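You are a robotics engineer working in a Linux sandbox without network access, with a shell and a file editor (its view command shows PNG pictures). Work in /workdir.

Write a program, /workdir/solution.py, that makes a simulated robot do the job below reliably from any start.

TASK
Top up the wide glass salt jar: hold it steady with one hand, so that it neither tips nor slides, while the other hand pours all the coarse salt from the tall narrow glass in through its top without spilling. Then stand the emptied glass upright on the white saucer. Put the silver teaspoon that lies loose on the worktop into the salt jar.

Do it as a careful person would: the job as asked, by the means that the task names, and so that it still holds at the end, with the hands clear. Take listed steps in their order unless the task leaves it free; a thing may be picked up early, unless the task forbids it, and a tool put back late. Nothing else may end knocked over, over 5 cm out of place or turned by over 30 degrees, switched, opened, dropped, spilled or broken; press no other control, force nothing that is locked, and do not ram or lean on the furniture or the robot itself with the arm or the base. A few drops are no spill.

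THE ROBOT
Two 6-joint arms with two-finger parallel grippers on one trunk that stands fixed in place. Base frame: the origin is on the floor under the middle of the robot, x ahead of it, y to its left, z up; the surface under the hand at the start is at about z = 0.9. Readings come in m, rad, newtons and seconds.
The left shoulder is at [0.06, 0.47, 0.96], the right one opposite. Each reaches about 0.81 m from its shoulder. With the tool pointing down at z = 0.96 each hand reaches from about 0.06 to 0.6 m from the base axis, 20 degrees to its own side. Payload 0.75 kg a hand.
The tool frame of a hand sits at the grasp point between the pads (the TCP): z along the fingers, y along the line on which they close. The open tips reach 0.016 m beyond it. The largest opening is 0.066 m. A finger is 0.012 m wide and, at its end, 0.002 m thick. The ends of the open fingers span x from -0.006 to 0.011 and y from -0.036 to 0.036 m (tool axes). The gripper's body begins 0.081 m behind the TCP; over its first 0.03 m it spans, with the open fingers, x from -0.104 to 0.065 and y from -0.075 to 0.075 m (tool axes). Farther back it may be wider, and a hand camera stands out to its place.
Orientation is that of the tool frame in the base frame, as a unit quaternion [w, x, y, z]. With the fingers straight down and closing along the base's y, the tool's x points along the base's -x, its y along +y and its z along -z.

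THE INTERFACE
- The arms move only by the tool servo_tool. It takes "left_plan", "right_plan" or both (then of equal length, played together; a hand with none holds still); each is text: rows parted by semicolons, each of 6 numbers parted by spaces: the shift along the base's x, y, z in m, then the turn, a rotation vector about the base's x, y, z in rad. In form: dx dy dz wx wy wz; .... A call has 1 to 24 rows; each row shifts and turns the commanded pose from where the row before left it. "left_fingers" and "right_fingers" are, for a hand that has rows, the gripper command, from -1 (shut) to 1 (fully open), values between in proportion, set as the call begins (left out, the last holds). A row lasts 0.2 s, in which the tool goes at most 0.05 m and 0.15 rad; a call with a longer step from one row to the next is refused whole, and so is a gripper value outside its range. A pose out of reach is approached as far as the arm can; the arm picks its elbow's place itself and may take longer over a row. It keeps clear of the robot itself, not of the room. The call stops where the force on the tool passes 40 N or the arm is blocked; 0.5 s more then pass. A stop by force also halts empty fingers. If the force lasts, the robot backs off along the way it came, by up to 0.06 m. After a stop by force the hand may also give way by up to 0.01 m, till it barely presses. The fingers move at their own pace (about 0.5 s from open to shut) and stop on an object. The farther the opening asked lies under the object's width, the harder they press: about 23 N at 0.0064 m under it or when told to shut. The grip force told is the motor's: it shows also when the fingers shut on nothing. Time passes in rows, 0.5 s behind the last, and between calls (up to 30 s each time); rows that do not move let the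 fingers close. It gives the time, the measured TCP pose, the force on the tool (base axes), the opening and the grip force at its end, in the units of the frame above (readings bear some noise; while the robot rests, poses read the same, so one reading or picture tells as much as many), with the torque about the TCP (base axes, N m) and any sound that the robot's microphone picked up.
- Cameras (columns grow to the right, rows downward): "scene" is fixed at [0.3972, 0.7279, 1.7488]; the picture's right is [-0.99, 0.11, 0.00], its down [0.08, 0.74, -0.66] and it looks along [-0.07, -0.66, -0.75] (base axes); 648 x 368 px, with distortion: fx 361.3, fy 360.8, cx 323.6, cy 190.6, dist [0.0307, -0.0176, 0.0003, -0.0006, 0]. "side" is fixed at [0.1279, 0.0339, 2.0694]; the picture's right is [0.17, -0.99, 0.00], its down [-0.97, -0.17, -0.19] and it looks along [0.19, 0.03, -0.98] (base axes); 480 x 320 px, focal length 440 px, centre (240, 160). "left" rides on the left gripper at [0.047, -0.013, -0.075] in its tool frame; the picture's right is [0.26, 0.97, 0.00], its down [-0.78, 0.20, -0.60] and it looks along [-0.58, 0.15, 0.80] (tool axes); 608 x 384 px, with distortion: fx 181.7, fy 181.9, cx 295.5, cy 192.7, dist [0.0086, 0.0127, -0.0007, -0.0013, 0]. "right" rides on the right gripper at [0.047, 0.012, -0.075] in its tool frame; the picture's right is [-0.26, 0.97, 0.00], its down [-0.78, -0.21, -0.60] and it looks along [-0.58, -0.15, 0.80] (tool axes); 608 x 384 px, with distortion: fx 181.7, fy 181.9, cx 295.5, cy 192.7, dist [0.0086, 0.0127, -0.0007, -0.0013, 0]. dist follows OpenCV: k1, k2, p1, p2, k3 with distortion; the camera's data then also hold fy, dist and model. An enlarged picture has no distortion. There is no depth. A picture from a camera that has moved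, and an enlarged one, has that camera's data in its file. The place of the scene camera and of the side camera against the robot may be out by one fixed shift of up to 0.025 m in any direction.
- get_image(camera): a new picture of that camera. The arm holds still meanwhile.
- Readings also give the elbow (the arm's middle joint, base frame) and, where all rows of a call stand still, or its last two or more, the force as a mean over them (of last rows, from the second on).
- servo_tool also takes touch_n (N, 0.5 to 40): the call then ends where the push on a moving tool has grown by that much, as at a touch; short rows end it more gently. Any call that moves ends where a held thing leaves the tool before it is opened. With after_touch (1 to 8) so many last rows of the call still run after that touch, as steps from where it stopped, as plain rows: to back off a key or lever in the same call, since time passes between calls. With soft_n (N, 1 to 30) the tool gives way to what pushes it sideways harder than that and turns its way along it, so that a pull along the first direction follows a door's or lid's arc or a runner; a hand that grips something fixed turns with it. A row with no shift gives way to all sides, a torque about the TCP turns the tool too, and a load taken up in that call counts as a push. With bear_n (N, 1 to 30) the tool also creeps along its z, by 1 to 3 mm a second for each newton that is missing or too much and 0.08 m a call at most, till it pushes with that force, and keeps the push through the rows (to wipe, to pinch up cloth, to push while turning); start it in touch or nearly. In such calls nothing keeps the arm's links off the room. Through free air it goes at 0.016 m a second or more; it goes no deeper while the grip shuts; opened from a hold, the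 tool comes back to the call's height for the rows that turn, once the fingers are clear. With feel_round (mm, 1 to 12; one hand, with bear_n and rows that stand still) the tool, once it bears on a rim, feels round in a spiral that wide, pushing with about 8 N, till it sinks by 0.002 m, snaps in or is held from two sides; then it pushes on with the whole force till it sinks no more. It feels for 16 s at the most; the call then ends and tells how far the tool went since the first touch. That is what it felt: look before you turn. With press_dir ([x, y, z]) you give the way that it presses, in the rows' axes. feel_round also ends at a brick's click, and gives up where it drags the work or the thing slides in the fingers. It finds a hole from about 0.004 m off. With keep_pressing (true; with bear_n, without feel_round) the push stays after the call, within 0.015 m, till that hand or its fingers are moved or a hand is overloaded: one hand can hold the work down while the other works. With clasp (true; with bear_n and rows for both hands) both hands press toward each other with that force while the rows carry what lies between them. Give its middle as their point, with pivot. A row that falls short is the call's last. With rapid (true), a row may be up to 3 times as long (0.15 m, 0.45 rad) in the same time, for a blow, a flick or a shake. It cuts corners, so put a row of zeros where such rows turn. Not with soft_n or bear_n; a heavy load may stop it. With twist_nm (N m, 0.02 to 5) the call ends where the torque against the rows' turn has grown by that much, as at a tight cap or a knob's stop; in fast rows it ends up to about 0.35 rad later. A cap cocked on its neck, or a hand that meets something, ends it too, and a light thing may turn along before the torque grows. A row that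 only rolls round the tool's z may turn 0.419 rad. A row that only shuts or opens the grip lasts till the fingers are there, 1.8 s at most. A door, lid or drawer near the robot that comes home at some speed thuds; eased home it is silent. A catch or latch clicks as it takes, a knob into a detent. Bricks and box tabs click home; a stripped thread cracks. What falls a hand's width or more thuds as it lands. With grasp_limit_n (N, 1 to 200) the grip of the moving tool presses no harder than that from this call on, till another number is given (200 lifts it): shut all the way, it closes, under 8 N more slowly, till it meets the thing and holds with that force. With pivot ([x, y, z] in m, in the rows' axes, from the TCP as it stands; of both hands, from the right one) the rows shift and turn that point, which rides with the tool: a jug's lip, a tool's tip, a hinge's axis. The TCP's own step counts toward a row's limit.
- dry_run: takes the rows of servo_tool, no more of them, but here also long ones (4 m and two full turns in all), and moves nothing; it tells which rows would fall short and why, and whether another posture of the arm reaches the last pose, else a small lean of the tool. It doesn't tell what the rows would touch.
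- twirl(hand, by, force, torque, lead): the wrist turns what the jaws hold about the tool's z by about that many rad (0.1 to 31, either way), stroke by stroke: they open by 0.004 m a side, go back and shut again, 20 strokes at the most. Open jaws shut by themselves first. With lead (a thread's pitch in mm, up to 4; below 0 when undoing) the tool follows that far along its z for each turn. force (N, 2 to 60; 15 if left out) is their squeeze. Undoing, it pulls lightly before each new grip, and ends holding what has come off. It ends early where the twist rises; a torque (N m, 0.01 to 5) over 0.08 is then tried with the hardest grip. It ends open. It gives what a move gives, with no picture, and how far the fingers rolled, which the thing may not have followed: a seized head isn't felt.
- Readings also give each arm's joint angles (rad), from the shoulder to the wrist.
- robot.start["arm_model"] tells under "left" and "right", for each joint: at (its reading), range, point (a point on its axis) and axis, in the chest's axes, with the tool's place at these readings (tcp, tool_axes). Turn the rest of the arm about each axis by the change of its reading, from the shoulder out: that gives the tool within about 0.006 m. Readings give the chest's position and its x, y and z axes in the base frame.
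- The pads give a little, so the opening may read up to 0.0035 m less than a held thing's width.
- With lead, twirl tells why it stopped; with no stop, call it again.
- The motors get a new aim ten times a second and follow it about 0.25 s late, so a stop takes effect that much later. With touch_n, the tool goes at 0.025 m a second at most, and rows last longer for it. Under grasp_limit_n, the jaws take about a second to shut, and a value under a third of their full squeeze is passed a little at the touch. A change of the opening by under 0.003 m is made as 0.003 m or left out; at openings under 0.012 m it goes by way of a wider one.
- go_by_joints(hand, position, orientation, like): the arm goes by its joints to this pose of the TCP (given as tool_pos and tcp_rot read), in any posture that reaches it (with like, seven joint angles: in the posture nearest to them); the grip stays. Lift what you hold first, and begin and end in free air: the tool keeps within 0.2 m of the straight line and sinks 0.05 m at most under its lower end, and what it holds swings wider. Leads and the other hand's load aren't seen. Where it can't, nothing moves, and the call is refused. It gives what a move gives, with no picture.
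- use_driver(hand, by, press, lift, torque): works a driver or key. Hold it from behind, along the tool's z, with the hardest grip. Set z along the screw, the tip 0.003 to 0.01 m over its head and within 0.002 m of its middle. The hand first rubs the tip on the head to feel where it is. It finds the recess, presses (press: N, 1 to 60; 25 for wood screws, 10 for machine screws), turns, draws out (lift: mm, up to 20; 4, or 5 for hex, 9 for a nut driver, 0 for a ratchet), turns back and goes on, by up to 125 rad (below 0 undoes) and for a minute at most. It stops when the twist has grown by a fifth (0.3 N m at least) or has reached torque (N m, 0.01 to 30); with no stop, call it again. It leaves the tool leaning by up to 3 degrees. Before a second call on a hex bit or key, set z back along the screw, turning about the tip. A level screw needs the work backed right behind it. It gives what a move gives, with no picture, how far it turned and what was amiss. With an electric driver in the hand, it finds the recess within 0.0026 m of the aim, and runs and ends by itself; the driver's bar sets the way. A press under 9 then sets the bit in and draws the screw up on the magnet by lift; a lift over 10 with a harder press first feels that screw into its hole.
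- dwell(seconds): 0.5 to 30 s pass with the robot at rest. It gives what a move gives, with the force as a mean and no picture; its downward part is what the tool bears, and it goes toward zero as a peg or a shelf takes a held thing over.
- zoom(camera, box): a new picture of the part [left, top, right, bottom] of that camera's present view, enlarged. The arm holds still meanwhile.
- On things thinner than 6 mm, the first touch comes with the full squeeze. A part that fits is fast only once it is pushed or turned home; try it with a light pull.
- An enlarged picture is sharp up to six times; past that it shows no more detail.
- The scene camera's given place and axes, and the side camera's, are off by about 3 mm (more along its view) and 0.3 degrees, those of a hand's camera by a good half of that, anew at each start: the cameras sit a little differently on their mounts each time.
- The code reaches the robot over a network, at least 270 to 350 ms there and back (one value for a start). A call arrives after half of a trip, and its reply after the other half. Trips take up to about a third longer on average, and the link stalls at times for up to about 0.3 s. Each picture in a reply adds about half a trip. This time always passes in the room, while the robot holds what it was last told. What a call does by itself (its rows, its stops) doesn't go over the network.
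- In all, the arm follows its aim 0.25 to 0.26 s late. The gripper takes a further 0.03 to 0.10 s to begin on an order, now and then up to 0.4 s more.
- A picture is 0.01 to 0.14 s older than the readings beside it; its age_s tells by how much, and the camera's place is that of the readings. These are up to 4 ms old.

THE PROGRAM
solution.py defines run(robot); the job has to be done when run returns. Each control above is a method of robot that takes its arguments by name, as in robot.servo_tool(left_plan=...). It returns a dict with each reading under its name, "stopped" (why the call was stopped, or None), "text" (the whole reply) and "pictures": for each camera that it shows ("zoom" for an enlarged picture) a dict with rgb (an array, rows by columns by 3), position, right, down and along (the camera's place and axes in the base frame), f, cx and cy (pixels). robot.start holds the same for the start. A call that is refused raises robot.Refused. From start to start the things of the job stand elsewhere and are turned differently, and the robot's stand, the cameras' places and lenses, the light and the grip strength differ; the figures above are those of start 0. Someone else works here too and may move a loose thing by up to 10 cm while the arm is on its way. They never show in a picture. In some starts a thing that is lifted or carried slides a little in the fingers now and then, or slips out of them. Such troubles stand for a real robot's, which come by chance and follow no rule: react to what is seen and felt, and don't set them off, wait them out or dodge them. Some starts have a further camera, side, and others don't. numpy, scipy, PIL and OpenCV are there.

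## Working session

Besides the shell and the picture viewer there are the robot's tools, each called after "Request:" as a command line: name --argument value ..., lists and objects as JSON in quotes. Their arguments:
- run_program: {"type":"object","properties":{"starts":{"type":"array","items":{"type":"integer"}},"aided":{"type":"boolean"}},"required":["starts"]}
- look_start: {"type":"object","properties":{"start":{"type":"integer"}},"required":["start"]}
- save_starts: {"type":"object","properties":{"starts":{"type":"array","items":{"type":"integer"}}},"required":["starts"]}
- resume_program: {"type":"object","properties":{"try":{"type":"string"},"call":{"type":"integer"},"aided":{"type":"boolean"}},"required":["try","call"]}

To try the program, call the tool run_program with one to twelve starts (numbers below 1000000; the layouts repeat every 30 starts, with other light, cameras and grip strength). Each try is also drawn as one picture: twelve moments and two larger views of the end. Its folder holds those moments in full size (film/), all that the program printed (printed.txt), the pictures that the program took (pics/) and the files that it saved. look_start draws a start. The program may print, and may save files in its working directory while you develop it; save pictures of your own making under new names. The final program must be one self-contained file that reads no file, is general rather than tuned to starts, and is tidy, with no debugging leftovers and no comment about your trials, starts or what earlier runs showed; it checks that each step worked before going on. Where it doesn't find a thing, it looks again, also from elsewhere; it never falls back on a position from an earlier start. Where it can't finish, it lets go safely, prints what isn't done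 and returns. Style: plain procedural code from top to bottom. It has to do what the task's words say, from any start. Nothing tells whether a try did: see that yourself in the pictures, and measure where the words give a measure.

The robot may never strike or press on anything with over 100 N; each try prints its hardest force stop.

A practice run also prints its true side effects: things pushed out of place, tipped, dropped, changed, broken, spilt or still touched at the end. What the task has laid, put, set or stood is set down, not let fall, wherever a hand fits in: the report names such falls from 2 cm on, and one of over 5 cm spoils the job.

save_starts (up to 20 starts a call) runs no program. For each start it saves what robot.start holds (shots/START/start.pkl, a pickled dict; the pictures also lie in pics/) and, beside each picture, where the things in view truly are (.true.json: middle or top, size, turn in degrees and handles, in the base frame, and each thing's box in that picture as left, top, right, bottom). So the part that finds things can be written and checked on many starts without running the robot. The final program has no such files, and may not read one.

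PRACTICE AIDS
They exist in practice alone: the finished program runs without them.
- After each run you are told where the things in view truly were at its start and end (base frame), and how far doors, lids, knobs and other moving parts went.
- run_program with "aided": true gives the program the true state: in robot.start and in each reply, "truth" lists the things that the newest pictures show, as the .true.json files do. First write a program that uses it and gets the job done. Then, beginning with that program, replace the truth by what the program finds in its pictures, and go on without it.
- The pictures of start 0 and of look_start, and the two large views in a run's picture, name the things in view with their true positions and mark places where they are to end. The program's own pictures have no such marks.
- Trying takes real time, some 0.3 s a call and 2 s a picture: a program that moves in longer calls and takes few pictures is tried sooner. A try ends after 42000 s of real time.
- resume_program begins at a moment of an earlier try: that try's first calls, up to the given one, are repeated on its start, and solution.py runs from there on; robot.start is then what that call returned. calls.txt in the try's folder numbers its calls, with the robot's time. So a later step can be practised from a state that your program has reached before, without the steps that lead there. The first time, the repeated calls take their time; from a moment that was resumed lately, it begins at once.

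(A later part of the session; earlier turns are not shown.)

Request:
run_program --starts '[98,102,109,90]' --aided true

```text
start 98: the program ran to its end; ended at 218 s after 81 calls; force stops 0; side effects: none; picture: runs/032_start98/film.png
truly, at the start (base frame, m): salt jar middle [0.29, -0.038, 0.959], turned 62.0 degrees; beer glass middle [0.571, -0.082, 0.963], turned -111.0 degrees; saucer middle [0.403, -0.299, 0.907], turned 117.0 degrees; long teaspoon middle [0.424, 0.35, 0.904], turned -122.0 degrees; washer spin speed button middle [0.2, 0.478, 0.776], slid to -0.0 (shut 0.0, open 0.002); washer temperature button middle [0.2, 0.546, 0.776], slid to -0.0 (shut 0.0, open 0.002); washer start button middle [0.2, 0.384, 0.776], slid to -0.0 (shut 0.0, open 0.002); washer programme dial middle [0.192, 0.641, 0.793], turned to 0.0 degrees (shut 0.0, open 270.0); slotted turner middle [0.635, -0.475, 0.951], turned -49.0 degrees; saucepan middle [0.451, -0.802, 0.967], turned 75.0 degrees
truly, at the end (base frame, m): salt jar middle [0.29, -0.038, 0.959], turned 62.0 degrees; beer glass middle [0.571, -0.082, 0.963], turned -111.0 degrees; saucer middle [0.403, -0.299, 0.907], turned 117.0 degrees; long teaspoon middle [0.424, 0.35, 0.904], turned -122.0 degrees; dishwasher delay button middle [0.238, -0.224, 0.783], slid to -0.0 (shut 0.0, open 0.002); dishwasher power button middle [0.238, 0.113, 0.783], slid to -0.0 (shut 0.0, open 0.002); washer start button middle [0.2, 0.384, 0.776], slid to -0.0 (shut 0.0, open 0.002); dishwasher eco button middle [0.238, 0.069, 0.783], slid to -0.0 (shut 0.0, open 0.002); dishwasher quick button middle [0.238, -0.027, 0.783], slid to -0.0 (shut 0.0, open 0.002); dishwasher auto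 button middle [0.238, 0.037, 0.783], slid to -0.0 (shut 0.0, open 0.002); dishwasher intensive button middle [0.238, 0.005, 0.783], slid to -0.0 (shut 0.0, open 0.002); washer spin speed button middle [0.2, 0.478, 0.776], slid to -0.0 (shut 0.0, open 0.002); washer extra rinse button middle [0.2, 0.512, 0.776], slid to -0.0 (shut 0.0, open 0.002)
truly, parts that move: washer spin speed button slides from 0 (shut) to 2 (open) mm: -0 at the start, -0 to -0 on the way, -0 at the end; washer temperature button slides from 0 (shut) to 2 (open) mm: -0 at the start, -0 to -0 on the way, -0 at the end; washer start button slides from 0 (shut) to 2 (open) mm: -0 at the start, -0 to -0 on the way, -0 at the end; washer programme dial turns from 0 (shut) to 270 (open) degrees: 0 at the start, 0 to 0 on the way, 0 at the end; dishwasher power button slides from 0 (shut) to 2 (open) mm: -0 at the start, -0 to -0 on the way, -0 at the end; dishwasher eco button slides from 0 (shut) to 2 (open) mm: -0 at the start, -0 to -0 on the way, -0 at the end; dishwasher auto button slides from 0 (shut) to 2 (open) mm: -0 at the start, -0 to -0 on the way, -0 at the end; dishwasher intensive button slides from 0 (shut) to 2 (open) mm: -0 at the start, -0 to -0 on the way, -0 at the end

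start 102: the program ran to its end; ended at 223 s after 81 calls; force stops 0; side effects: none; picture: runs/032_start102/film.png
truly, at the start (base frame, m): salt jar middle [0.34, 0.073, 0.959], turned -158.0 degrees; beer glass middle [0.481, -0.187, 0.963], turned -97.0 degrees; saucer middle [0.344, -0.179, 0.907], turned -167.0 degrees; long teaspoon middle [0.393, 0.422, 0.904], turned -56.0 degrees; saucepan middle [0.451, -0.752, 0.967], turned 75.0 degrees; slotted turner middle [0.635, -0.425, 0.951], turned -49.0 degrees; washer programme dial middle [0.192, 0.691, 0.793], turned to 0.0 degrees (shut 0.0, open 270.0)
truly, at the end (base frame, m): salt jar middle [0.34, 0.073, 0.959], turned -158.0 degrees; beer glass middle [0.481, -0.187, 0.963], turned -97.0 degrees; saucer middle [0.344, -0.179, 0.907], turned -167.0 degrees; long teaspoon middle [0.393, 0.422, 0.904], turned -56.0 degrees; dishwasher power button middle [0.238, 0.163, 0.783], slid to -0.0 (shut 0.0, open 0.002); dishwasher half load button middle [0.238, -0.211, 0.783], slid to -0.0 (shut 0.0, open 0.002); dishwasher delay button middle [0.238, -0.174, 0.783], slid to -0.0 (shut 0.0, open 0.002); dishwasher eco button middle [0.238, 0.119, 0.783], slid to -0.0 (shut 0.0, open 0.002); dishwasher auto button middle [0.238, 0.087, 0.783], slid to -0.0 (shut 0.0, open 0.002); dishwasher intensive button middle [0.238, 0.055, 0.783], slid to -0.0 (shut 0.0, open 0.002); dishwasher quick button middle [0.238, 0.023, 0.783], slid to -0.0 (shut 0.0, open 0.002)
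truly, parts that move: washer programme dial turns from 0 (shut) to 270 (open) degrees: 0 at the start, 0 to 0 on the way, 0 at the end; tongs arm turns from 0 (shut) to 18 (open) degrees: 0.2 at the start, 0.2 to 0.2 on the way, 0.2 at the end; washer start button slides from 0 (shut) to 2 (open) mm: -0 at the start, -0 to -0 on the way, -0 at the end; washer spin speed button slides from 0 (shut) to 2 (open) mm: -0 at the start, -0 to -0 on the way, -0 at the end; washer extra rinse button slides from 0 (shut) to 2 (open) mm: -0 at the start, -0 to -0 on the way, -0 at the end; washer temperature button slides from 0 (shut) to 2 (open) mm: -0 at the start, -0 to -0 on the way, -0 at the end; tongs lock ring slides from 0 (shut) to 6 (open) mm: 0 at the start, 0 to 0 on the way, 0 at the end; dishwasher start button slides from 0 (shut) to 2 (open) mm: -0 at the start, -0 to -0 on the way, -0 at the end

start 109: the program ran to its end; ended at 224 s after 81 calls; force stops 0; side effects: none; picture: runs/032_start109/film.png
truly, at the start (base frame, m): salt jar middle [0.534, -0.089, 0.959], turned 86.0 degrees; beer glass middle [0.547, -0.208, 0.963], turned 1.0 degrees; saucer middle [0.355, -0.179, 0.907], turned -2.0 degrees; long teaspoon middle [0.323, 0.219, 0.904], turned 106.0 degrees; washer extra rinse button middle [0.25, 0.462, 0.776], slid to -0.0 (shut 0.0, open 0.002); washer temperature button middle [0.25, 0.496, 0.776], slid to -0.0 (shut 0.0, open 0.002); washer spin speed button middle [0.25, 0.428, 0.776], slid to -0.0 (shut 0.0, open 0.002); washer programme dial middle [0.242, 0.59, 0.793], turned to 0.0 degrees (shut 0.0, open 270.0); washer start button middle [0.25, 0.333, 0.776], slid to -0.0 (shut 0.0, open 0.002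)
truly, at the end (base frame, m): salt jar middle [0.534, -0.089, 0.959], turned 86.0 degrees; beer glass middle [0.547, -0.208, 0.963], turned 1.0 degrees; saucer middle [0.355, -0.179, 0.907], turned -2.0 degrees; long teaspoon middle [0.323, 0.219, 0.904], turned 106.0 degrees; dishwasher delay button middle [0.288, -0.274, 0.783], slid to -0.0 (shut 0.0, open 0.002); dishwasher quick button middle [0.288, -0.077, 0.783], slid to -0.0 (shut 0.0, open 0.002); dishwasher power button middle [0.288, 0.063, 0.783], slid to -0.0 (shut 0.0, open 0.002); dishwasher intensive button middle [0.288, -0.045, 0.783], slid to -0.0 (shut 0.0, open 0.002); dishwasher auto button middle [0.288, -0.013, 0.783], slid to -0.0 (shut 0.0, open 0.002); dishwasher eco button middle [0.288, 0.019, 0.783], slid to -0.0 (shut 0.0, open 0.002)
truly, parts that move: washer extra rinse button slides from 0 (shut) to 2 (open) mm: -0 at the start, -0 to -0 on the way, -0 at the end; washer temperature button slides from 0 (shut) to 2 (open) mm: -0 at the start, -0 to -0 on the way, -0 at the end; washer spin speed button slides from 0 (shut) to 2 (open) mm: -0 at the start, -0 to -0 on the way, -0 at the end; washer programme dial turns from 0 (shut) to 270 (open) degrees: 0 at the start, 0 to 0 on the way, 0 at the end; washer start button slides from 0 (shut) to 2 (open) mm: -0 at the start, -0 to -0 on the way, -0 at the end; dishwasher power button slides from 0 (shut) to 2 (open) mm: -0 at the start, -0 to -0 on the way, -0 at the end; dishwasher eco button slides from 0 (shut) to 2 (open) mm: -0 at the start, -0 to -0 on the way, -0 at the end; dishwasher auto button slides from 0 (shut) to 2 (open) mm: -0 at the start, -0 to -0 on the way, -0 at the end

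start 90: the program ran to its end; ended at 219 s after 81 calls; force stops 0; side effects: none; picture: runs/032_start90/film.png
truly, at the start (base frame, m): salt jar middle [0.339, 0.022, 0.959], turned -59.0 degrees; beer glass middle [0.536, -0.022, 0.963], turned -98.0 degrees; saucer middle [0.522, -0.162, 0.907], turned -23.0 degrees; long teaspoon middle [0.554, 0.359, 0.904], turned -125.0 degrees; washer start button middle [0.25, 0.434, 0.776], slid to -0.0 (shut 0.0, open 0.002); washer spin speed button middle [0.25, 0.528, 0.776], slid to -0.0 (shut 0.0, open 0.002); washer extra rinse button middle [0.25, 0.562, 0.776], slid to -0.0 (shut 0.0, open 0.002); washer temperature button middle [0.25, 0.596, 0.776], slid to -0.0 (shut 0.0, open 0.002); saucepan middle [0.501, -0.752, 0.967], turned 75.0 degrees; washer programme dial middle [0.242, 0.691, 0.793], turned to 0.0 degrees (shut 0.0, open 270.0)
truly, at the end (base frame, m): salt jar middle [0.339, 0.022, 0.959], turned -59.0 degrees; beer glass middle [0.536, -0.022, 0.963], turned -98.0 degrees; saucer middle [0.522, -0.162, 0.907], turned -23.0 degrees; long teaspoon middle [0.554, 0.359, 0.904], turned -125.0 degrees; dishwasher half load button middle [0.288, -0.211, 0.783], slid to -0.0 (shut 0.0, open 0.002); dishwasher delay button middle [0.288, -0.174, 0.783], slid to -0.0 (shut 0.0, open 0.002); dishwasher power button middle [0.288, 0.163, 0.783], slid to -0.0 (shut 0.0, open 0.002); dishwasher eco button middle [0.288, 0.119, 0.783], slid to -0.0 (shut 0.0, open 0.002); dishwasher auto button middle [0.288, 0.087, 0.783], slid to -0.0 (shut 0.0, open 0.002); dishwasher intensive button middle [0.288, 0.055, 0.783], slid to -0.0 (shut 0.0, open 0.002); dishwasher quick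 button middle [0.288, 0.023, 0.783], slid to -0.0 (shut 0.0, open 0.002); washer start button middle [0.25, 0.434, 0.776], slid to -0.0 (shut 0.0, open 0.002)
truly, parts that move: washer start button slides from 0 (shut) to 2 (open) mm: -0 at the start, -0 to -0 on the way, -0 at the end; washer spin speed button slides from 0 (shut) to 2 (open) mm: -0 at the start, -0 to -0 on the way, -0 at the end; washer extra rinse button slides from 0 (shut) to 2 (open) mm: -0 at the start, -0 to -0 on the way, -0 at the end; washer temperature button slides from 0 (shut) to 2 (open) mm: -0 at the start, -0 to -0 on the way, -0 at the end; washer programme dial turns from 0 (shut) to 270 (open) degrees: 0 at the start, 0 to 0 on the way, 0 at the end; dishwasher power button slides from 0 (shut) to 2 (open) mm: -0 at the start, -0 to -0 on the way, -0 at the end; dishwasher eco button slides from 0 (shut) to 2 (open) mm: -0 at the start, -0 to -0 on the way, -0 at the end; dishwasher auto button slides from 0 (shut) to 2 (open) mm: -0 at the start, -0 to -0 on the way, -0 at the end
```

```bash
cd /workdir; ls; ls parts dev; cat build.sh; wc -l parts/*.py
```

```text
build.sh
dev
dump.py
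montage.py
parts
pics
runs
shots
solution.py
start0
v
dev:
ao.py
bm.py
bm2.py
bm3.py
cl.py
clutter_1.npy
clutter_19.npy
clutter_1_old.npy
clutter_2.npy
clutter_5.npy
cm.py
cm2.py
cm3.py
cm4.py
cm5.py
cm6.py
d1.py
d2.py
design.py
e1.py
e2.py
e3.py
e4.py
e5.py
ed.py
endv.py
est.py
exp2.py
exp3.py
exp_common.py
f2.py
f3.py
f4.py
f5.py
fake.py
fl.py
fr.npy
fr.py
g1.py
g2.py
g3.py
g4.py
gp.py
gv.py
gw.py
hs.py
j1.py
jr.py
jt.py
jv.py
kin.py
layouts.py
lead.py
lk.py
lr.py
marks.py
mk2.py
mktest.py
mo.py
mont.py
montage.py
off.py
ov.py
p1.py
p2.py
p3.py
parts_v1
parts_v2
parts_v3
parts_v4
reg.py
sg.py
sg2.py
show.py
sk.py
slips.py
so.py
sp1.py
ss.py
ss2.py
ss3.py
ss4.py
t1.py
t2.py
t3.py
t4.py
t5.py
t6.py
t7.py
t8.py
t9.py
t_grip.py
t_hold.py
t_neg.py
t_right.py
t_sink.py
t_slip.py
trace.py
wrap.py
x1.py

parts:
10_head.py
20_kin.py
30_cam.py
40_cal.py
50_room.py
55_move.py
60_plan.py
65_spoon.py
70_see.py
75_survey.py
80_job.py
85_spoonjob.py
#!/bin/bash
cd /workdir
if [ "$1" = final ]; then cat parts/*.py > solution.py; else cat parts/*.py dev/wrap.py > solution.py; fi
python3 -c "import solution" && wc -l solution.py; rm -rf __pycache__
   18 parts/10_head.py
   80 parts/20_kin.py
   75 parts/30_cam.py
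  132 parts/40_cal.py
  157 parts/50_room.py
  206 parts/55_move.py
  212 parts/60_plan.py
   79 parts/65_spoon.py
  174 parts/70_see.py
  150 parts/75_survey.py
  274 parts/80_job.py
  167 parts/85_spoonjob.py
 1724 total
```

```bash
cd /workdir; cat parts/75_survey.py; cat dev/cm.py dev/cm6.py
```

```text
# ---------------------------------------------------------------- looking round

# Where the left hand looks at the worktop from (position; heading, pitch, roll); the right one mirrors it.
VIEWPOINTS = (((0.26, 0.08, 1.14), (25, 20, -160)), ((0.28, -0.03, 1.12), (-40, 20, 135)),
              ((0.29, -0.07, 1.13), (-95, 20, -30)), ((0.27, 0.02, 1.11), (-115, 65, -165)),
              ((0.47, 0.42, 1.12), (-95, 45, -10)))
LOOKOUTS = (((0.25, 0.36, 1.13), (0, 85, 0)), ((0.28, 0.1, 1.13), (-40, 85, 0)), ((0.45, 0.26, 1.13), (-70, 80, 0)))
WATCHING = ((0.42, 0.2, 1.12), (-95, 70, 0))
PARKED = ((0.07, 0.21, 1.07), (-88, 65, 0))
FOUND, SEEN = 0.48, 0.3                     # least fit of an outline: in a search, and where it is expected


def go_to_viewpoint(robot, world, hand, viewpoint):
    mirror = 1 if hand == "left" else -1
    axes = tool_axes(*(np.array(viewpoint[1]) * [mirror, 1, mirror] * DEG))
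    return travel(robot, world, hand, (np.array(viewpoint[0]) * [1, mirror, 1], axes))


def snap(robot, world, camera):
    return make_shot(world, camera, robot.get_image(camera=camera)["pictures"][camera])


def zoom_on(robot, world, camera, points):
    """An enlarged shot by a fixed camera that takes in these points; None if they are out of its view."""
    whole = world["overview"][camera]
    pixels = to_pixels(whole, camera_pose(world, whole), np.asarray(points))
    size = whole["light"].shape[::-1]
    low, high = np.clip(pixels.min(0), 0, size), np.clip(pixels.max(0), 0, size)
    if (high - low).min() >= 12:
        box = [int(value) for value in np.r_[low, high]]
        return make_shot(world, camera, robot.zoom(camera=camera, box=box)["pictures"]["zoom"])


def picture_worktop(robot, world):
    """Shots of the worktop in strips, by each fixed camera."""
    strips = [combinations([0.24, 0.72], [y - 0.18, y + 0.18], [TOP]) for y in (-0.34, 0.02, 0.38)]
    return {camera: [shot for shot in (zoom_on(robot, world, camera, strip) for strip in strips) if shot]
            for camera in world["overview"]}


def tour(robot, world, viewpoints):
    """Shots by one hand after the other; both end parked."""
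    shots = []
    for hand in HANDS:
        for viewpoint in viewpoints:
            if go_to_viewpoint(robot, world, hand, viewpoint):
                shots.append(snap(robot, world, hand))
        go_to_viewpoint(robot, world, hand, PARKED)
    return shots


def locate(world, shots, name, low, high):
    """Search a rectangle of the worktop for a thing, and note its pose if it shows.  A handled glass may lie."""
    ways = (standing, fallen) if name == "glass" and "right" in world["grip"] else (standing,)
    pose, fit = max((search(world, shots, name, low, high, posed) for posed in ways), key=lambda found: found[1])
    if fit > FOUND:
        world["things"][name] = pose


def find_things(world, shots):
    """Search the whole worktop for the loose things; those that don't show are dropped from the list."""
    names = [name for name in ("saucer", "jar", "glass", "spoon") if name in world["loose"]]
    for name in names:
        world["things"].pop(name, None)
    for name in names:
        locate(world, shots, name, (0.22, -0.52), (0.72, 0.54))


def survey(robot, world):
    """Picture the worktop with every camera, calibrate arms and cameras by that, and find the things."""
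    shots = tour(robot, world, VIEWPOINTS + LOOKOUTS)
    world["survey"], world["tied"] = picture_worktop(robot, world), []
    calibrate(world, shots + (world["survey"]["scene"] if len(world["survey"]) > 1 else []), (44, 10, 4))
    if any(sum(bool(shot["ties"]) for shot in shots if shot["camera"] == hand) < 3 for hand in HANDS):
        return False
    shots += sum(world["survey"].values(), [])
    for shot in shots:
        shot["bare"] = bare_worktop(world, shot)
    world["bare"] = (sum(shot["bare"] for shot in shots) >= 3).astype(np.float32)
    find_things(world, shots)
    if not world["loose"] <= set(world["things"]):
        return False
    map_clutter(world, shots)
    return True


def has_moved(before, after):
    return np.linalg.norm((after[0] - before[0])[:2]) > 0.012 or np.trace(after[1].T @ before[1]) < 2.96


def shows(world, shots, name, least=FOUND):
    """Whether shots show a thing in the place where it is taken to be."""
    place, axes = world["things"][name]
    return outline_fit(world, shots, name, (place[None], axes[None]), 0.004)[0] > least


def look_round(robot, world, hands=()):
    """Look whether the loose things are still in their places, and follow those that were moved."""
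    corners = np.vstack([thing + combinations([-0.16, 0.16], [-0.16, 0.16], [0, 0.12])
                         for thing, _ in world["things"].values()])
    shots = [snap(robot, world, hand) for hand in hands]
    shots += [shot for shot in (zoom_on(robot, world, camera, corners) for camera in world["overview"]) if shot]
    for name in sorted(world["loose"] & set(world["things"])):
        if not shows(world, shots, name):
            place, axes = world["things"][name]
            locate(world, shots, name, place[:2] - 0.13, place[:2] + 0.13)
            if name != "spoon" and axes[2, 2] > 0.5 and not has_fallen(world, name):
                world["things"][name] = world["things"][name][0], axes
    return shots


def still_there(robot, world, name):
    """Look round with all cameras; True if they show this thing where it was."""
    before = world["things"][name]
    return shows(world, look_round(robot, world, HANDS), name, SEEN) and not has_moved(before, world["things"][name])


def watch(robot, world, name):
    """Look round with the left hand over the worktop and, unless that shows this thing, with it out of the way."""
    for viewpoint in (WATCHING, PARKED):
        go_to_viewpoint(robot, world, "left", viewpoint)
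        if shows(world, look_round(robot, world, ["left"]), name):
            break


def close_look(world, shot, name):
    """Set a thing's pose by a hand's camera alone, which is free of the arm's errors.

    False if it isn't there, or if it is the fallen glass and lies the other way round.
    """
    (place, axes), lies = world["things"][name], has_fallen(world, name)
    to_middle = GLASS_HEIGHT / 2 * axes[:, 2] * lies

    def poses(settings):
        turn = about(2, settings[..., 2])
        return place + settings * [1, 1, 0] + to_middle - turn @ to_middle, turn @ axes

    def fit(settings, reach):
        if name == "spoon":
            return outline_fit(world, [shot], name, poses(settings), reach)
        return (glass_fit if name == "glass" else rim_fit)(world, shot, poses(settings), reach)

    nearby, turns = np.arange(-6, 7) * 0.002, np.array([-5, 0, 5, 175, 180, 185] if lies else [0]) * DEG
    setting, score = best_of(fit, combinations(nearby, nearby, turns),
                             [0.001, 0.001, 0.03 * (lies or name == "spoon")], 0.004)
    if score > SEEN:
        world["things"][name] = poses(setting)
    return score > SEEN and abs(setting[2]) < np.pi / 2
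from off import *
import off
def survey_world(run):
    L,world,shots=load(run)
    i=[k for k,e in enumerate(L) if e[0]=='mark' and e[1]['text'].startswith('survey')][0]
    world['things']=dict(L[i][3]['things']); world['calibration']=L[i][3]['calibration']
    S=[s for k,s in shots.items() if not isinstance(k,str) and k<i]
    return L,world,shots,S
def heights(world):
    occ=world['clutter']==0
    return (occ*np.arange(1,occ.shape[2]+1)).max(2)
def paint(world,sc=7):
    h=heights(world); im=cv2.applyColorMap((h*16).clip(0,255).astype(np.uint8),cv2.COLORMAP_JET); im[h==0]=40
    im=cv2.resize(im,None,fx=sc,fy=sc,interpolation=cv2.INTER_NEAREST)
    for n,(p,R) in world['things'].items():
        P=ring(p,TUBES[n][1],0) if n in TUBES else carry_points((p,R),SPOON[:,:3])
        for q in P: cv2.circle(im,tuple(np.rint(((q-SPACE[0,0,0])[1::-1]/VOXEL+0.5)*sc).astype(int)),1,(255,255,255),-1)
    return im
if __name__=='__main__':
    L,world,shots,S=survey_world(sys.argv[1]); map_clutter(world,S); im=paint(world)
    for i in map(int,sys.argv[2:]):
        take_readings(world,L[i][2]); h='left' if 'left_plan' in L[i][1] else 'right'
        c,r=arm_balls(world['arm'][h],true_joints(world,h),0.03)
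        print(i,clearance(world,h,true_joints(world,h)[None],0.03,touching=['worktop']))
        for q,rr in zip(c[20:-10],r[20:-10]):
            cv2.circle(im,tuple(np.rint(((q-SPACE[0,0,0])[1::-1]/VOXEL+0.5)*7).astype(int)),int(rr/VOXEL*7),(0,255,255),1); print(np.round(q,3).tolist(),rr)
    cv2.imwrite('/workdir/v/m1.png',cv2.resize(im[::-1,::-1],None,fx=1.6,fy=1.6))
from cm import *
rows=[]
for run in sys.argv[1:]:
    L,world,shots,S=survey_world(run)
    S=[s for s in S if s['camera']!='side']
    for s in S: s['bare']=bare_worktop(world,s)
    world['things']['spoon0']=world['things']['spoon']; sp=L[-1][3]['things'].get('spoon'); del world['things']['spoon0']
    map_clutter(world,S); world['things']['spoon']=sp; a=paint(world,5)[::-1,::-1]
    b=sum(s['bare'] for s in S)
    b=cv2.applyColorMap((b*30).clip(0,255).astype(np.uint8),cv2.COLORMAP_JET)
    rows.append(np.hstack([a,cv2.resize(b,a.shape[1::-1])[::-1,::-1]]))
cv2.imwrite('/workdir/v/m2.png',np.vstack(rows))
```

```bash
cd /workdir; cat parts/10_head.py parts/20_kin.py parts/30_cam.py parts/40_cal.py parts/50_room.py
```

```text
"""Top up the salt jar, stand the emptied glass on the saucer, put the teaspoon into the jar.

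Lengths are in metres and angles in radians, in the robot's base frame.  A pose is a pair
(position, axes).  The dict `world` holds all that the program has found out so far.
"""
import itertools

import cv2
import numpy as np
from scipy import ndimage
from scipy.spatial import cKDTree
from scipy.spatial.transform import Rotation

TOP = 0.9                                   # height of the worktop
HANDS = ("left", "right")
UP = np.array([0.0, 0.0, 1.0])
DEG = np.pi / 180


# ---------------------------------------------------------------- arm geometry

def about(axis, angle):
    """Rotation matrices about the coordinate axis 0, 1 or 2."""
    angle = np.asarray(angle, float)
    i, j = (axis + 1) % 3, (axis + 2) % 3
    turn = np.zeros(angle.shape + (3, 3))
    turn[..., axis, axis] = 1
    turn[..., i, i] = turn[..., j, j] = np.cos(angle)
    turn[..., j, i] = np.sin(angle)
    turn[..., i, j] = -np.sin(angle)
    return turn


def from_rotvec(vector):
    return Rotation.from_rotvec(vector).as_matrix()


def to_rotvec(turn):
    return Rotation.from_matrix(turn).as_rotvec()


def heading_vector(angle):
    return np.stack([np.cos(angle), np.sin(angle), np.zeros_like(angle)], -1)


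def combinations(*choices):
    """One row for each way of taking a value from every list."""
    return np.stack(np.meshgrid(*choices), -1).reshape(-1, len(choices))


def tool_axes(heading, pitch, roll=0.0):
    """Axes of a tool that points along `heading`, `pitch` below the level."""
    return about(2, heading) @ about(1, np.pi / 2 + pitch) @ about(2, roll)


def read_arm(start, hand):
    """Link lengths, joint senses and ranges of one arm, from the robot's own model."""
    model = start["arm_model"][hand]
    used = [i for i, (low, high) in enumerate(model["range"]) if high > low]
    point = np.array(model["point"])[used] + start["chest position"]
    tcp = np.array(model["tcp"]) + start["chest position"]
    upper, fore = point[2] - point[1], point[4] - point[2]
    sense = np.ones(6)
    sense[[0, 3, 5]] = np.sign(model["axis"][0][2])
    return {"used": used, "sense": sense, "shoulder": point[1],
            "upper": np.linalg.norm(upper), "fore": np.linalg.norm(fore),
            "hand": np.linalg.norm(tcp - point[4]),
            "bend": np.arctan2(upper[0], upper[2]) - model["at"][1],
            "range": np.sort(np.array(model["range"])[used] * sense[:, None], axis=1)}


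def forward(arm, joints):
    """Elbow, wrist, TCP and tool axes at these joint angles."""
    waist, shoulder, elbow, fore_roll, wrist_bend, roll = np.moveaxis(joints, -1, 0)
    base = about(2, waist)
    elbow_at = arm["shoulder"] + arm["upper"] * (base @ about(1, shoulder + arm["bend"]))[..., 2]
    forearm = base @ about(1, shoulder + elbow)
    wrist_at = elbow_at + arm["fore"] * forearm[..., 2]
    axes = forearm @ about(2, fore_roll) @ about(1, wrist_bend) @ about(2, roll)
    return elbow_at, wrist_at, wrist_at + arm["hand"] * axes[..., 2], axes


def inverse(arm, position, axes):
    """Joint angles (elbow up) for these poses; NaN where one is out of reach."""
    wrist = position - arm["hand"] * axes[..., 2] - arm["shoulder"]
    upper, fore = arm["upper"], arm["fore"]
    span = np.linalg.norm(wrist, axis=-1)
    span = np.where((span < upper + fore) & (span > 0.05), span, np.nan)
    waist = np.arctan2(wrist[..., 1], wrist[..., 0])
    lean = np.arccos(wrist[..., 2] / span)
    shoulder = lean - np.arccos((upper**2 + span**2 - fore**2) / (2 * upper * span)) - arm["bend"]
    forearm = lean + np.arccos((fore**2 + span**2 - upper**2) / (2 * fore * span))
    rest = np.swapaxes(about(2, waist) @ about(1, forearm), -1, -2) @ axes
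    return np.stack([waist, shoulder, forearm - shoulder,
                     np.arctan2(rest[..., 1, 2], rest[..., 0, 2]),
                     np.arccos(np.clip(rest[..., 2, 2], -1, 1)),
                     np.arctan2(rest[..., 2, 1], -rest[..., 2, 0])], -1)


# ---------------------------------------------------------------- cameras

# The calibration is one vector: for each arm its joints' offsets, for each camera the error
# of its mount (shift, turn), and the shift that the fixed cameras have in common.
OFFSETS = {"left": slice(0, 6), "right": slice(6, 12)}
MOUNTS = {"left": slice(12, 18), "right": slice(18, 24), "scene": slice(24, 30), "side": slice(30, 36)}
COMMON_SHIFT = slice(36, 39)
CALIBRATION_SPREAD = np.r_[np.tile([0.01, 0.01, 0.01, 0.035, 0.035, 0.045], 2),
                           np.tile([0.002] * 3 + [0.003] * 3, 2),
                           np.tile([0.004] * 3 + [0.006] * 3, 2), [0.012] * 3]
GREENNESS = np.array([-0.7, 1, -0.3], np.float32)


def make_shot(world, camera, picture):
    """A picture with its camera's data and the robot's posture at that time."""
    left, _, right = np.linalg.svd(np.array([picture[k] for k in ("right", "down", "along")]).T)
    rgb = np.asarray(picture["rgb"], np.float32)
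    return {"camera": camera, "light": np.log(rgb.mean(-1) + 12), "green": np.log(rgb + 30) @ GREENNESS,
            "place": np.array(picture["position"], float), "axes": left @ right,
            "focal": np.array([picture["f"], picture.get("fy", picture["f"])]),
            "centre": np.array([picture["cx"], picture["cy"]]) - 0.5,
            "dist": np.array(picture.get("dist", np.zeros(5)), float),
            "joints": dict(world["joints"]), "opening": dict(world["opening"])}


def camera_pose(world, shot, calibration=None):
    """Where the camera of a shot truly was."""
    calibration = world["calibration"] if calibration is None else calibration
    camera = shot["camera"]
    shift, turn = np.split(calibration[MOUNTS[camera]], 2)
    if camera not in HANDS:
        return shot["place"] + shift + calibration[COMMON_SHIFT], from_rotvec(turn) @ shot["axes"]
    joints = shot["joints"][camera]
    _, _, tcp, axes = forward(world["arm"][camera], np.array([joints, joints + calibration[OFFSETS[camera]]]))
    return (tcp[1] + axes[1] @ (axes[0].T @ (shot["place"] - tcp[0]) + shift),
            axes[1] @ from_rotvec(turn) @ axes[0].T @ shot["axes"])


def to_pixels(shot, pose, points):
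    """Pixels of points; far outside the picture for those behind or beside the camera."""
    local = (points - pose[0]) @ pose[1]
    ahead = np.hypot(local[..., 0], local[..., 1]) < 2.3 * local[..., 2]
    depth = np.where(ahead, local[..., 2], 1.0)
    x, y = local[..., 0] / depth, local[..., 1] / depth
    if shot["dist"].any():
        k1, k2, p1, p2, k3 = shot["dist"]
        r2 = x * x + y * y
        scale = 1 + r2 * (k1 + r2 * (k2 + r2 * k3))
        x, y = (x * scale + 2 * p1 * x * y + p2 * (r2 + 2 * x * x),
                y * scale + 2 * p2 * x * y + p1 * (r2 + 2 * y * y))
    pixels = np.stack([x, y], -1) * shot["focal"] + shot["centre"]
    return np.where(ahead[..., None], pixels, -1e4).astype(np.float32)


def pixel_rays(shot, pixels):
    """Unit rays through pixels, in the camera's axes."""
    flat = cv2.undistortPoints(((pixels - shot["centre"]) / shot["focal"]).reshape(-1, 1, 2), np.eye(3), shot["dist"])
    rays = np.concatenate([flat.reshape(pixels.shape), np.ones(pixels.shape[:-1] + (1,))], -1)
    return rays / np.linalg.norm(rays, axis=-1, keepdims=True)


def sample(image, pixels):
    """The image's values at these pixels; 0 outside it."""
    flat = pixels.reshape(-1, 2)
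    rows = np.pad(flat, ((0, -len(flat) % 1024), (0, 0))).reshape(-1, 1024, 2)
    values = cv2.remap(image, rows, None, cv2.INTER_LINEAR)
    return values.reshape((-1,) + image.shape[2:])[:len(flat)].reshape(pixels.shape[:-1] + image.shape[2:])


def on_level(pose, rays, height=TOP):
    """Where rays, given in the camera's axes, meet a level plane."""
    along = rays @ pose[1].T
    return pose[0] + along * ((height - pose[0][2]) / along[..., 2:])


# ---------------------------------------------------------------- calibration by the worktop's speckle

CELL = 0.00125                              # one cell of a plan view of the worktop
PLAN = np.stack(np.meshgrid(np.arange(0.14, 0.82, CELL), np.arange(-0.62, 0.68, CELL), [TOP],
                            indexing="ij"), -1)[:, :, 0].astype(np.float32)
PATCH = 18                                  # half the side of a matched patch, in cells


def to_cells(points):
    """Where points lie in a plan view, as its pixels."""
    return ((points - PLAN[0, 0])[..., 1::-1] / CELL).astype(np.float32)


def blur_within(image, mask, sigma):
    weight = mask.astype(np.float32)
    return cv2.GaussianBlur(image * weight, (0, 0), sigma) / (cv2.GaussianBlur(weight, (0, 0), sigma) + 1e-4)


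def plan_view(world, shot):
    """The bare worktop's speckle in a shot, seen from above, and how coarsely each cell is seen."""
    pose = camera_pose(world, shot)
    pixels = to_pixels(shot, pose, PLAN)
    rays = PLAN - pose[0].astype(np.float32)
    coarse = (rays @ pose[1][:, 2]) * np.linalg.norm(rays, axis=-1) / (shot["focal"][0] * (pose[0][2] - TOP))
    seen = (sample(open_view(world, shot), pixels) > 0.99) & (coarse < 0.006)
    if not seen.any():
        return np.zeros(seen.shape, np.float32), np.full(seen.shape, np.inf)
    light, tint = sample(shot["light"], pixels), blur_within(sample(shot["green"], pixels), seen, 2.5)
    middle = seen & (np.abs(PLAN[..., 0] - 0.47) < 0.2) & (np.abs(PLAN[..., 1]) < 0.45)
    middle = middle if middle.any() else seen
    level, grey = np.percentile(light[middle], 40), np.percentile(tint[middle], 60)
    smooth = blur_within(light, seen, 1.0)
    speckle = smooth - blur_within(light, seen, 6.0)
    foreign = (smooth > level + 0.85) | (smooth < level - 0.7) | (np.abs(speckle) > 0.55) | (tint < grey - 0.07)
    bare = seen & (cv2.dilate((seen & foreign).astype(np.uint8), np.ones((7, 7), np.uint8)) == 0)
    speckle = np.clip(smooth - blur_within(light, bare, 6.0), -0.2, 0.3) * bare
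    return speckle, np.where(bare, coarse, np.inf)


def bare_worktop(world, shot):
    """Mask of the cells of a plan view that surely show the worktop, by speckle that runs in all directions."""
    speckle, coarse = plan_view(world, shot)
    texture = cv2.cornerMinEigenVal(cv2.GaussianBlur(speckle, (0, 0), 1.5), 21)
    return np.isfinite(coarse) & (blur_within(texture > 0.007**2, np.isfinite(coarse), 10) > 0.6)


def worktop_map(world, camera):
    """The plan views of a fixed camera's survey shots, joined."""
    speckle, finest = np.zeros(PLAN.shape[:2], np.float32), np.full(PLAN.shape[:2], np.inf)
    for shot in world["survey"][camera]:
        view, coarse = plan_view(world, shot)
        better = coarse < finest
        speckle[better], finest[better] = view[better], coarse[better]
    pose = camera_pose(world, shot)
    return {"shot": shot, "pose": pose, "speckle": speckle, "bare": np.isfinite(finest)}


def match_patches(view, bare, chart, reach):
    """Worktop points of a plan view, and where the same speckle lies in a map."""
    cover = cv2.blur((bare & chart["bare"]).astype(np.float32), (2 * PATCH + 1,) * 2)
    wide = PATCH + reach
    usable = np.zeros(bare.shape, bool)
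    usable[wide:-wide, wide:-wide] = cover[wide:-wide, wide:-wide] > 0.85
    step = max(10, int(np.sqrt(usable.sum() / 120)))
    here, there = [], []
    for i, j in np.argwhere(usable[::step, ::step]) * step:
        fit = cv2.matchTemplate(chart["speckle"][i - wide:i + wide + 1, j - wide:j + wide + 1],
                                view[i - PATCH:i + PATCH + 1, j - PATCH:j + PATCH + 1], cv2.TM_CCOEFF_NORMED)
        _, best, _, (b, a) = cv2.minMaxLoc(fit)
        if best < 0.5 or min(a, b) == 0 or max(a, b) == 2 * reach:
            continue
        sides = np.array([fit[[a - 1, a + 1], b], fit[a, [b - 1, b + 1]]])
        bend = 2 * best - sides.sum(1)
        if bend.min() > 0.02:
            peak = np.array([a, b]) - reach + (sides[:, 1] - sides[:, 0]) / (2 * bend)
            here.append(PLAN[i, j])
            there.append(PLAN[i, j] + np.r_[CELL * peak, 0])
    here, there = np.array(here).reshape(-1, 3), np.array(there).reshape(-1, 3)
    apart = np.linalg.norm(here[:, None] - here, axis=-1)
    differ = np.linalg.norm((there - here)[:, None] - (there - here), axis=-1)
    agreed = ((apart < 0.1) & (differ < 0.002 + 0.1 * apart)).sum(1) > np.maximum(3, 0.5 * (apart < 0.1).sum(1))
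    return here[agreed], there[agreed]


def link_to_maps(world, shot, reach):
    """Tie a shot to the fixed cameras by the speckle that both show; return the number of ties."""
    view, coarse = plan_view(world, shot)
    pose = camera_pose(world, shot)
    shot["ties"] = []
    for camera, chart in world["maps"].items():
        if camera != shot["camera"]:
            here, there = match_patches(view, np.isfinite(coarse), chart, reach)
            if len(here) >= 6:
                shot["ties"].append(((here - pose[0]) @ pose[1], chart["shot"],
                                     (there - chart["pose"][0]) @ chart["pose"][1]))
    return sum(len(tie[0]) for tie in shot["ties"])


def tie_gaps(world, shot, calibration=None):
    """How far apart the two rays of each of a shot's ties meet the worktop."""
    pose = camera_pose(world, shot, calibration)
    return np.concatenate([np.zeros((0, 2))] + [
        (on_level(pose, rays) - on_level(camera_pose(world, other, calibration), other_rays))[:, :2]
        for rays, other, other_rays in shot["ties"]])


def fit_calibration(world):
    """The calibration under which all ties close best (reweighted Gauss-Newton steps)."""
    count = len(CALIBRATION_SPREAD)
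    for tolerance in (0.02, 0.006, 0.002, 0.001):
        now = world["calibration"]
        normal, slope = np.eye(count), now / CALIBRATION_SPREAD
        for shot in world["tied"]:
            gaps = tie_gaps(world, shot)
            weight = 20 / (len(gaps) + 20) / (1 + (gaps**2).sum(1) / tolerance**2) / 0.001**2
            change = np.array([(tie_gaps(world, shot, now + 0.01 * step) - gaps).ravel() / 0.01
                               for step in np.diag(CALIBRATION_SPREAD)])
            normal += (change * np.repeat(weight, 2)) @ change.T
            slope += (change * np.repeat(weight, 2)) @ gaps.ravel()
        world["calibration"] = now - np.linalg.solve(normal, slope) * CALIBRATION_SPREAD


def calibrate(world, shots, reaches):
    """Add shots to the calibration, matching them anew with ever smaller search ranges."""
    world["tied"] += shots
    for reach in reaches:
        world["maps"] = {camera: worktop_map(world, camera) for camera in world["survey"]}
        for shot in shots:
            link_to_maps(world, shot, reach)
        fit_calibration(world)



# ---------------------------------------------------------------- room for the arms

JAR_RADIUS, JAR_HEIGHT, JAR_WALL = 0.063, 0.119, 0.005
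GLASS_RADIUS, GLASS_FOOT, GLASS_HEIGHT = 0.031, 0.026, 0.125
SAUCER_RADIUS, SAUCER_HEIGHT, SAUCER_WELL = 0.062, 0.014, 0.0065
SPOON_LENGTH = 0.135
OPEN = 0.066
CLUTTER_HEIGHT = 0.15                       # assumed at most for whatever else stands on the worktop
HEADROOM = 0.5                              # under the wall cupboards
STRETCHED = 0.8                             # with a straighter elbow the joints' friction reads as a large force
VOXEL = 0.01
SPACE = np.stack(np.meshgrid(np.arange(0.14, 0.82, VOXEL), np.arange(-0.62, 0.68, VOXEL),
                             TOP + np.arange(0.01, 0.3, VOXEL), indexing="ij"), -1)

# The round things as tubes: inner radius, outer radius, height.
TUBES = {"jar": (JAR_RADIUS - JAR_WALL, JAR_RADIUS, JAR_HEIGHT), "glass": (0, GLASS_RADIUS, GLASS_HEIGHT),
         "saucer": (0, SAUCER_RADIUS, SAUCER_HEIGHT)}

# Bodies as balls (x, y, z, radius) in the tool's frame; a finger's y counts from its pad.
FINGER = np.array([[0.002, 0.003, 0.011, 0.005], [-0.005, 0.005, 0, 0.006], [0.007, 0.005, 0, 0.006],
                   [-0.010, 0.008, -0.015, 0.008], [0.009, 0.008, -0.015, 0.008],
                   [-0.014, 0.011, -0.030, 0.011], [0.009, 0.011, -0.030, 0.011],
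                   [-0.019, 0.014, -0.048, 0.014], [0.011, 0.014, -0.048, 0.014], [-0.005, 0.012, -0.068, 0.02]])
PALM = np.array([[-0.005, y, -0.088, 0.022] for y in np.linspace(-0.06, 0.06, 5)]
                + [[0.048, 0, -0.084, 0.021], [0.025, 0, -0.1, 0.02], [-0.01, 0, -0.116, 0.035],
                   [-0.055, 0, -0.12, 0.025], [-0.086, 0, -0.114, 0.032],
                   [0, 0, -0.155, 0.035], [0, 0, -0.2, 0.04]])
NO_LOAD = np.zeros((0, 4))


def carry_points(pose, points):
    """Points given in the frame of each pose, in the frame that the poses are given in."""
    return pose[0][..., None, :] + points @ np.swapaxes(pose[1], -1, -2)


def arm_balls(arm, joints, opening, load=NO_LOAD):
    """Centres and radii of the balls that make up an arm: first the fingers, then its load."""
    elbow, wrist, tcp, axes = forward(arm, joints)
    finger = FINGER + [0, opening / 2, 0, 0]
    rigid = np.vstack([finger, finger * [1, -1, 1, 1], load, PALM])
    links = [start[..., None, :] + np.linspace(0, 0.8, 5)[:, None] * (end - start)[..., None, :]
             for start, end in ((elbow, wrist), (elbow, arm["shoulder"]))]
    return (np.concatenate([carry_points((tcp, axes), rigid[:, :3])] + links, -2).astype(np.float32),
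            np.r_[rigid[:, 3], [0.045] * 10].astype(np.float32))


def open_view(world, shot):
    """Mask of the pixels of a shot that no arm hides."""
    rows, columns = shot["light"].shape
    grid = np.stack(np.meshgrid(np.arange(0, columns, 4), np.arange(0, rows, 4)), -1).astype(np.float32) + 1.5
    rays = pixel_rays(shot, grid)
    place, axes = camera_pose(world, shot)
    hidden = np.zeros(grid.shape[:2], bool)
    for hand in HANDS:
        joints = shot["joints"][hand] + world["calibration"][OFFSETS[hand]]
        centres, radii = arm_balls(world["arm"][hand], joints, shot["opening"][hand])
        if hand == shot["camera"]:
            centres, radii = centres[:2 * len(FINGER)], radii[:2 * len(FINGER)] + 0.001
        else:
            radii = radii + 0.012
        local = (centres - place) @ axes
        hidden |= (rays @ local.T > np.sqrt(np.maximum((local**2).sum(1) - radii**2, 0))).any(-1)
    mask = cv2.resize((~hidden).astype(np.float32), (columns, rows), interpolation=cv2.INTER_LINEAR)
    return np.pad(mask[2:-2, 2:-2], 2)


def clutter_distances(occupied):
    occupied = occupied & (SPACE[..., 2] < TOP + CLUTTER_HEIGHT) & (SPACE[..., 0] > 0.28)
    return (ndimage.distance_transform_edt(~occupied) * VOXEL).astype(np.float32)


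def covering_discs(name):
    """Level discs (x, y, z, radius) that stand for a thing, in its frame."""
    if name == "spoon":
        return SPOON
    _, radius, height = TUBES[name]
    return combinations([0], [0], np.linspace(0, height, 8), [radius])


def map_clutter(world, shots):
    """Whatever else stands about: the space through which no shot sees bare worktop or a thing of the job."""
    occupied = np.ones(SPACE.shape[:3], bool)
    for shot in shots:
        eye = camera_pose(world, shot)[0]
        known = (shot["bare"] | (PLAN[..., 0] < 0.3)).astype(np.uint8)
        for name, pose in world["things"].items():
            discs = covering_discs(name)
            for middle, radius in zip(carry_points(pose, discs[:, :3]), discs[:, 3]):
                spread = (eye[2] - TOP) / (eye[2] - middle[2])
                centre = to_cells(eye + spread * (middle - eye))
                cv2.circle(known, np.rint(centre).astype(int), int((spread * radius + 0.012) / CELL), 1, -1)
        known = cv2.morphologyEx(known, cv2.MORPH_CLOSE, np.ones((11, 11), np.uint8))
        landing = eye + (SPACE - eye) * (eye[2] - TOP) / np.maximum(eye[2] - SPACE[..., 2:], 1e-3)
        occupied &= sample(known, to_cells(landing)) == 0
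    world["clutter"] = clutter_distances(occupied)


def ball_gaps(centres, others, other_radii):
    """Distance from each centre to the nearest of some other balls."""
    gaps = np.full(centres.shape[:-1], np.inf, np.float32)
    for radius in np.unique(other_radii):
        nearest = cKDTree(others[..., other_radii == radius, :].reshape(-1, 3))
        gaps = np.minimum(gaps, nearest.query(centres, distance_upper_bound=0.15)[0] - radius)
    return gaps


def clearance(world, hand, joints, opening, load=NO_LOAD, touching=(), other=None):
    """Least gap between an arm and the room.  Fingers and load may come near what is named in `touching`.

    The other arm counts where it is now, unless `other` gives its balls.
    """
    centres, radii = arm_balls(world["arm"][hand], joints, opening, load)
    height = centres[..., 2] - TOP
    voxels = np.clip(np.rint((centres - SPACE[0, 0, 0]) / VOXEL), 0, np.array(SPACE.shape[:3]) - 1).astype(int)
    gaps = {"worktop": height,
            "cupboards": np.maximum(HEADROOM - height, 0.5 - centres[..., 0]),
            "clutter": world["clutter"][voxels[..., 0], voxels[..., 1], voxels[..., 2]]}
    for name, (inner, outer, top) in TUBES.items():
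        if name in world["things"]:
            foot, axes = world["things"][name]
            local = (centres - foot) @ axes
            apart, along = np.hypot(local[..., 0], local[..., 1]), local[..., 2]
            gaps[name] = np.hypot(apart - np.clip(apart, inner, outer), along - np.clip(along, 0, top))
    if other is None:
        twin = HANDS[1 - HANDS.index(hand)]
        other = arm_balls(world["arm"][twin], true_joints(world, twin), world["opening"][twin], world["load"][twin])
    gaps["arm"] = ball_gaps(centres, *other) - 0.008
    for name in touching:
        if name in gaps:
            gaps[name][..., :2 * len(FINGER) + len(load)] = 1
    return (np.min(list(gaps.values()), 0) - radii).min(-1)


def over_edge(places):
    """Cost of holding a thing at these places, if they are near or beyond the worktop's front edge."""
    return np.clip((0.34 - places[..., 0]) / 0.04, 0, 1.5)


def strain(world, hand, joints):
    """Cost of postures: below 1 while well away from joint limits, full stretch and a straight wrist."""
    arm = world["arm"][hand]
    spare = np.minimum(joints - arm["range"][:, 0], arm["range"][:, 1] - joints).min(-1)
    flexed = joints[..., 2] - arm["bend"]
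    return (np.exp((0.18 - spare) / 0.04) + np.exp((0.38 - flexed) / 0.07) + 4 * np.maximum(STRETCHED - flexed, 0)
            + np.exp((0.3 - joints[..., 4]) / 0.06))


def effort(world, hand, joints, opening, margin=0.008, **details):
    """Cost of postures from strain and from gaps narrower than `margin`; large where out of reach."""
    cost = np.full(joints.shape[:-1], 1e4)
    fair = strain(world, hand, joints) < 1e3
    if fair.any():
        tight = (margin - clearance(world, hand, joints[fair], opening, **details)) / (0.5 * margin)
        cost[fair] = strain(world, hand, joints[fair]) + np.where(tight < 3, np.exp(np.minimum(tight, 3)), 7 * tight)
    return cost
```

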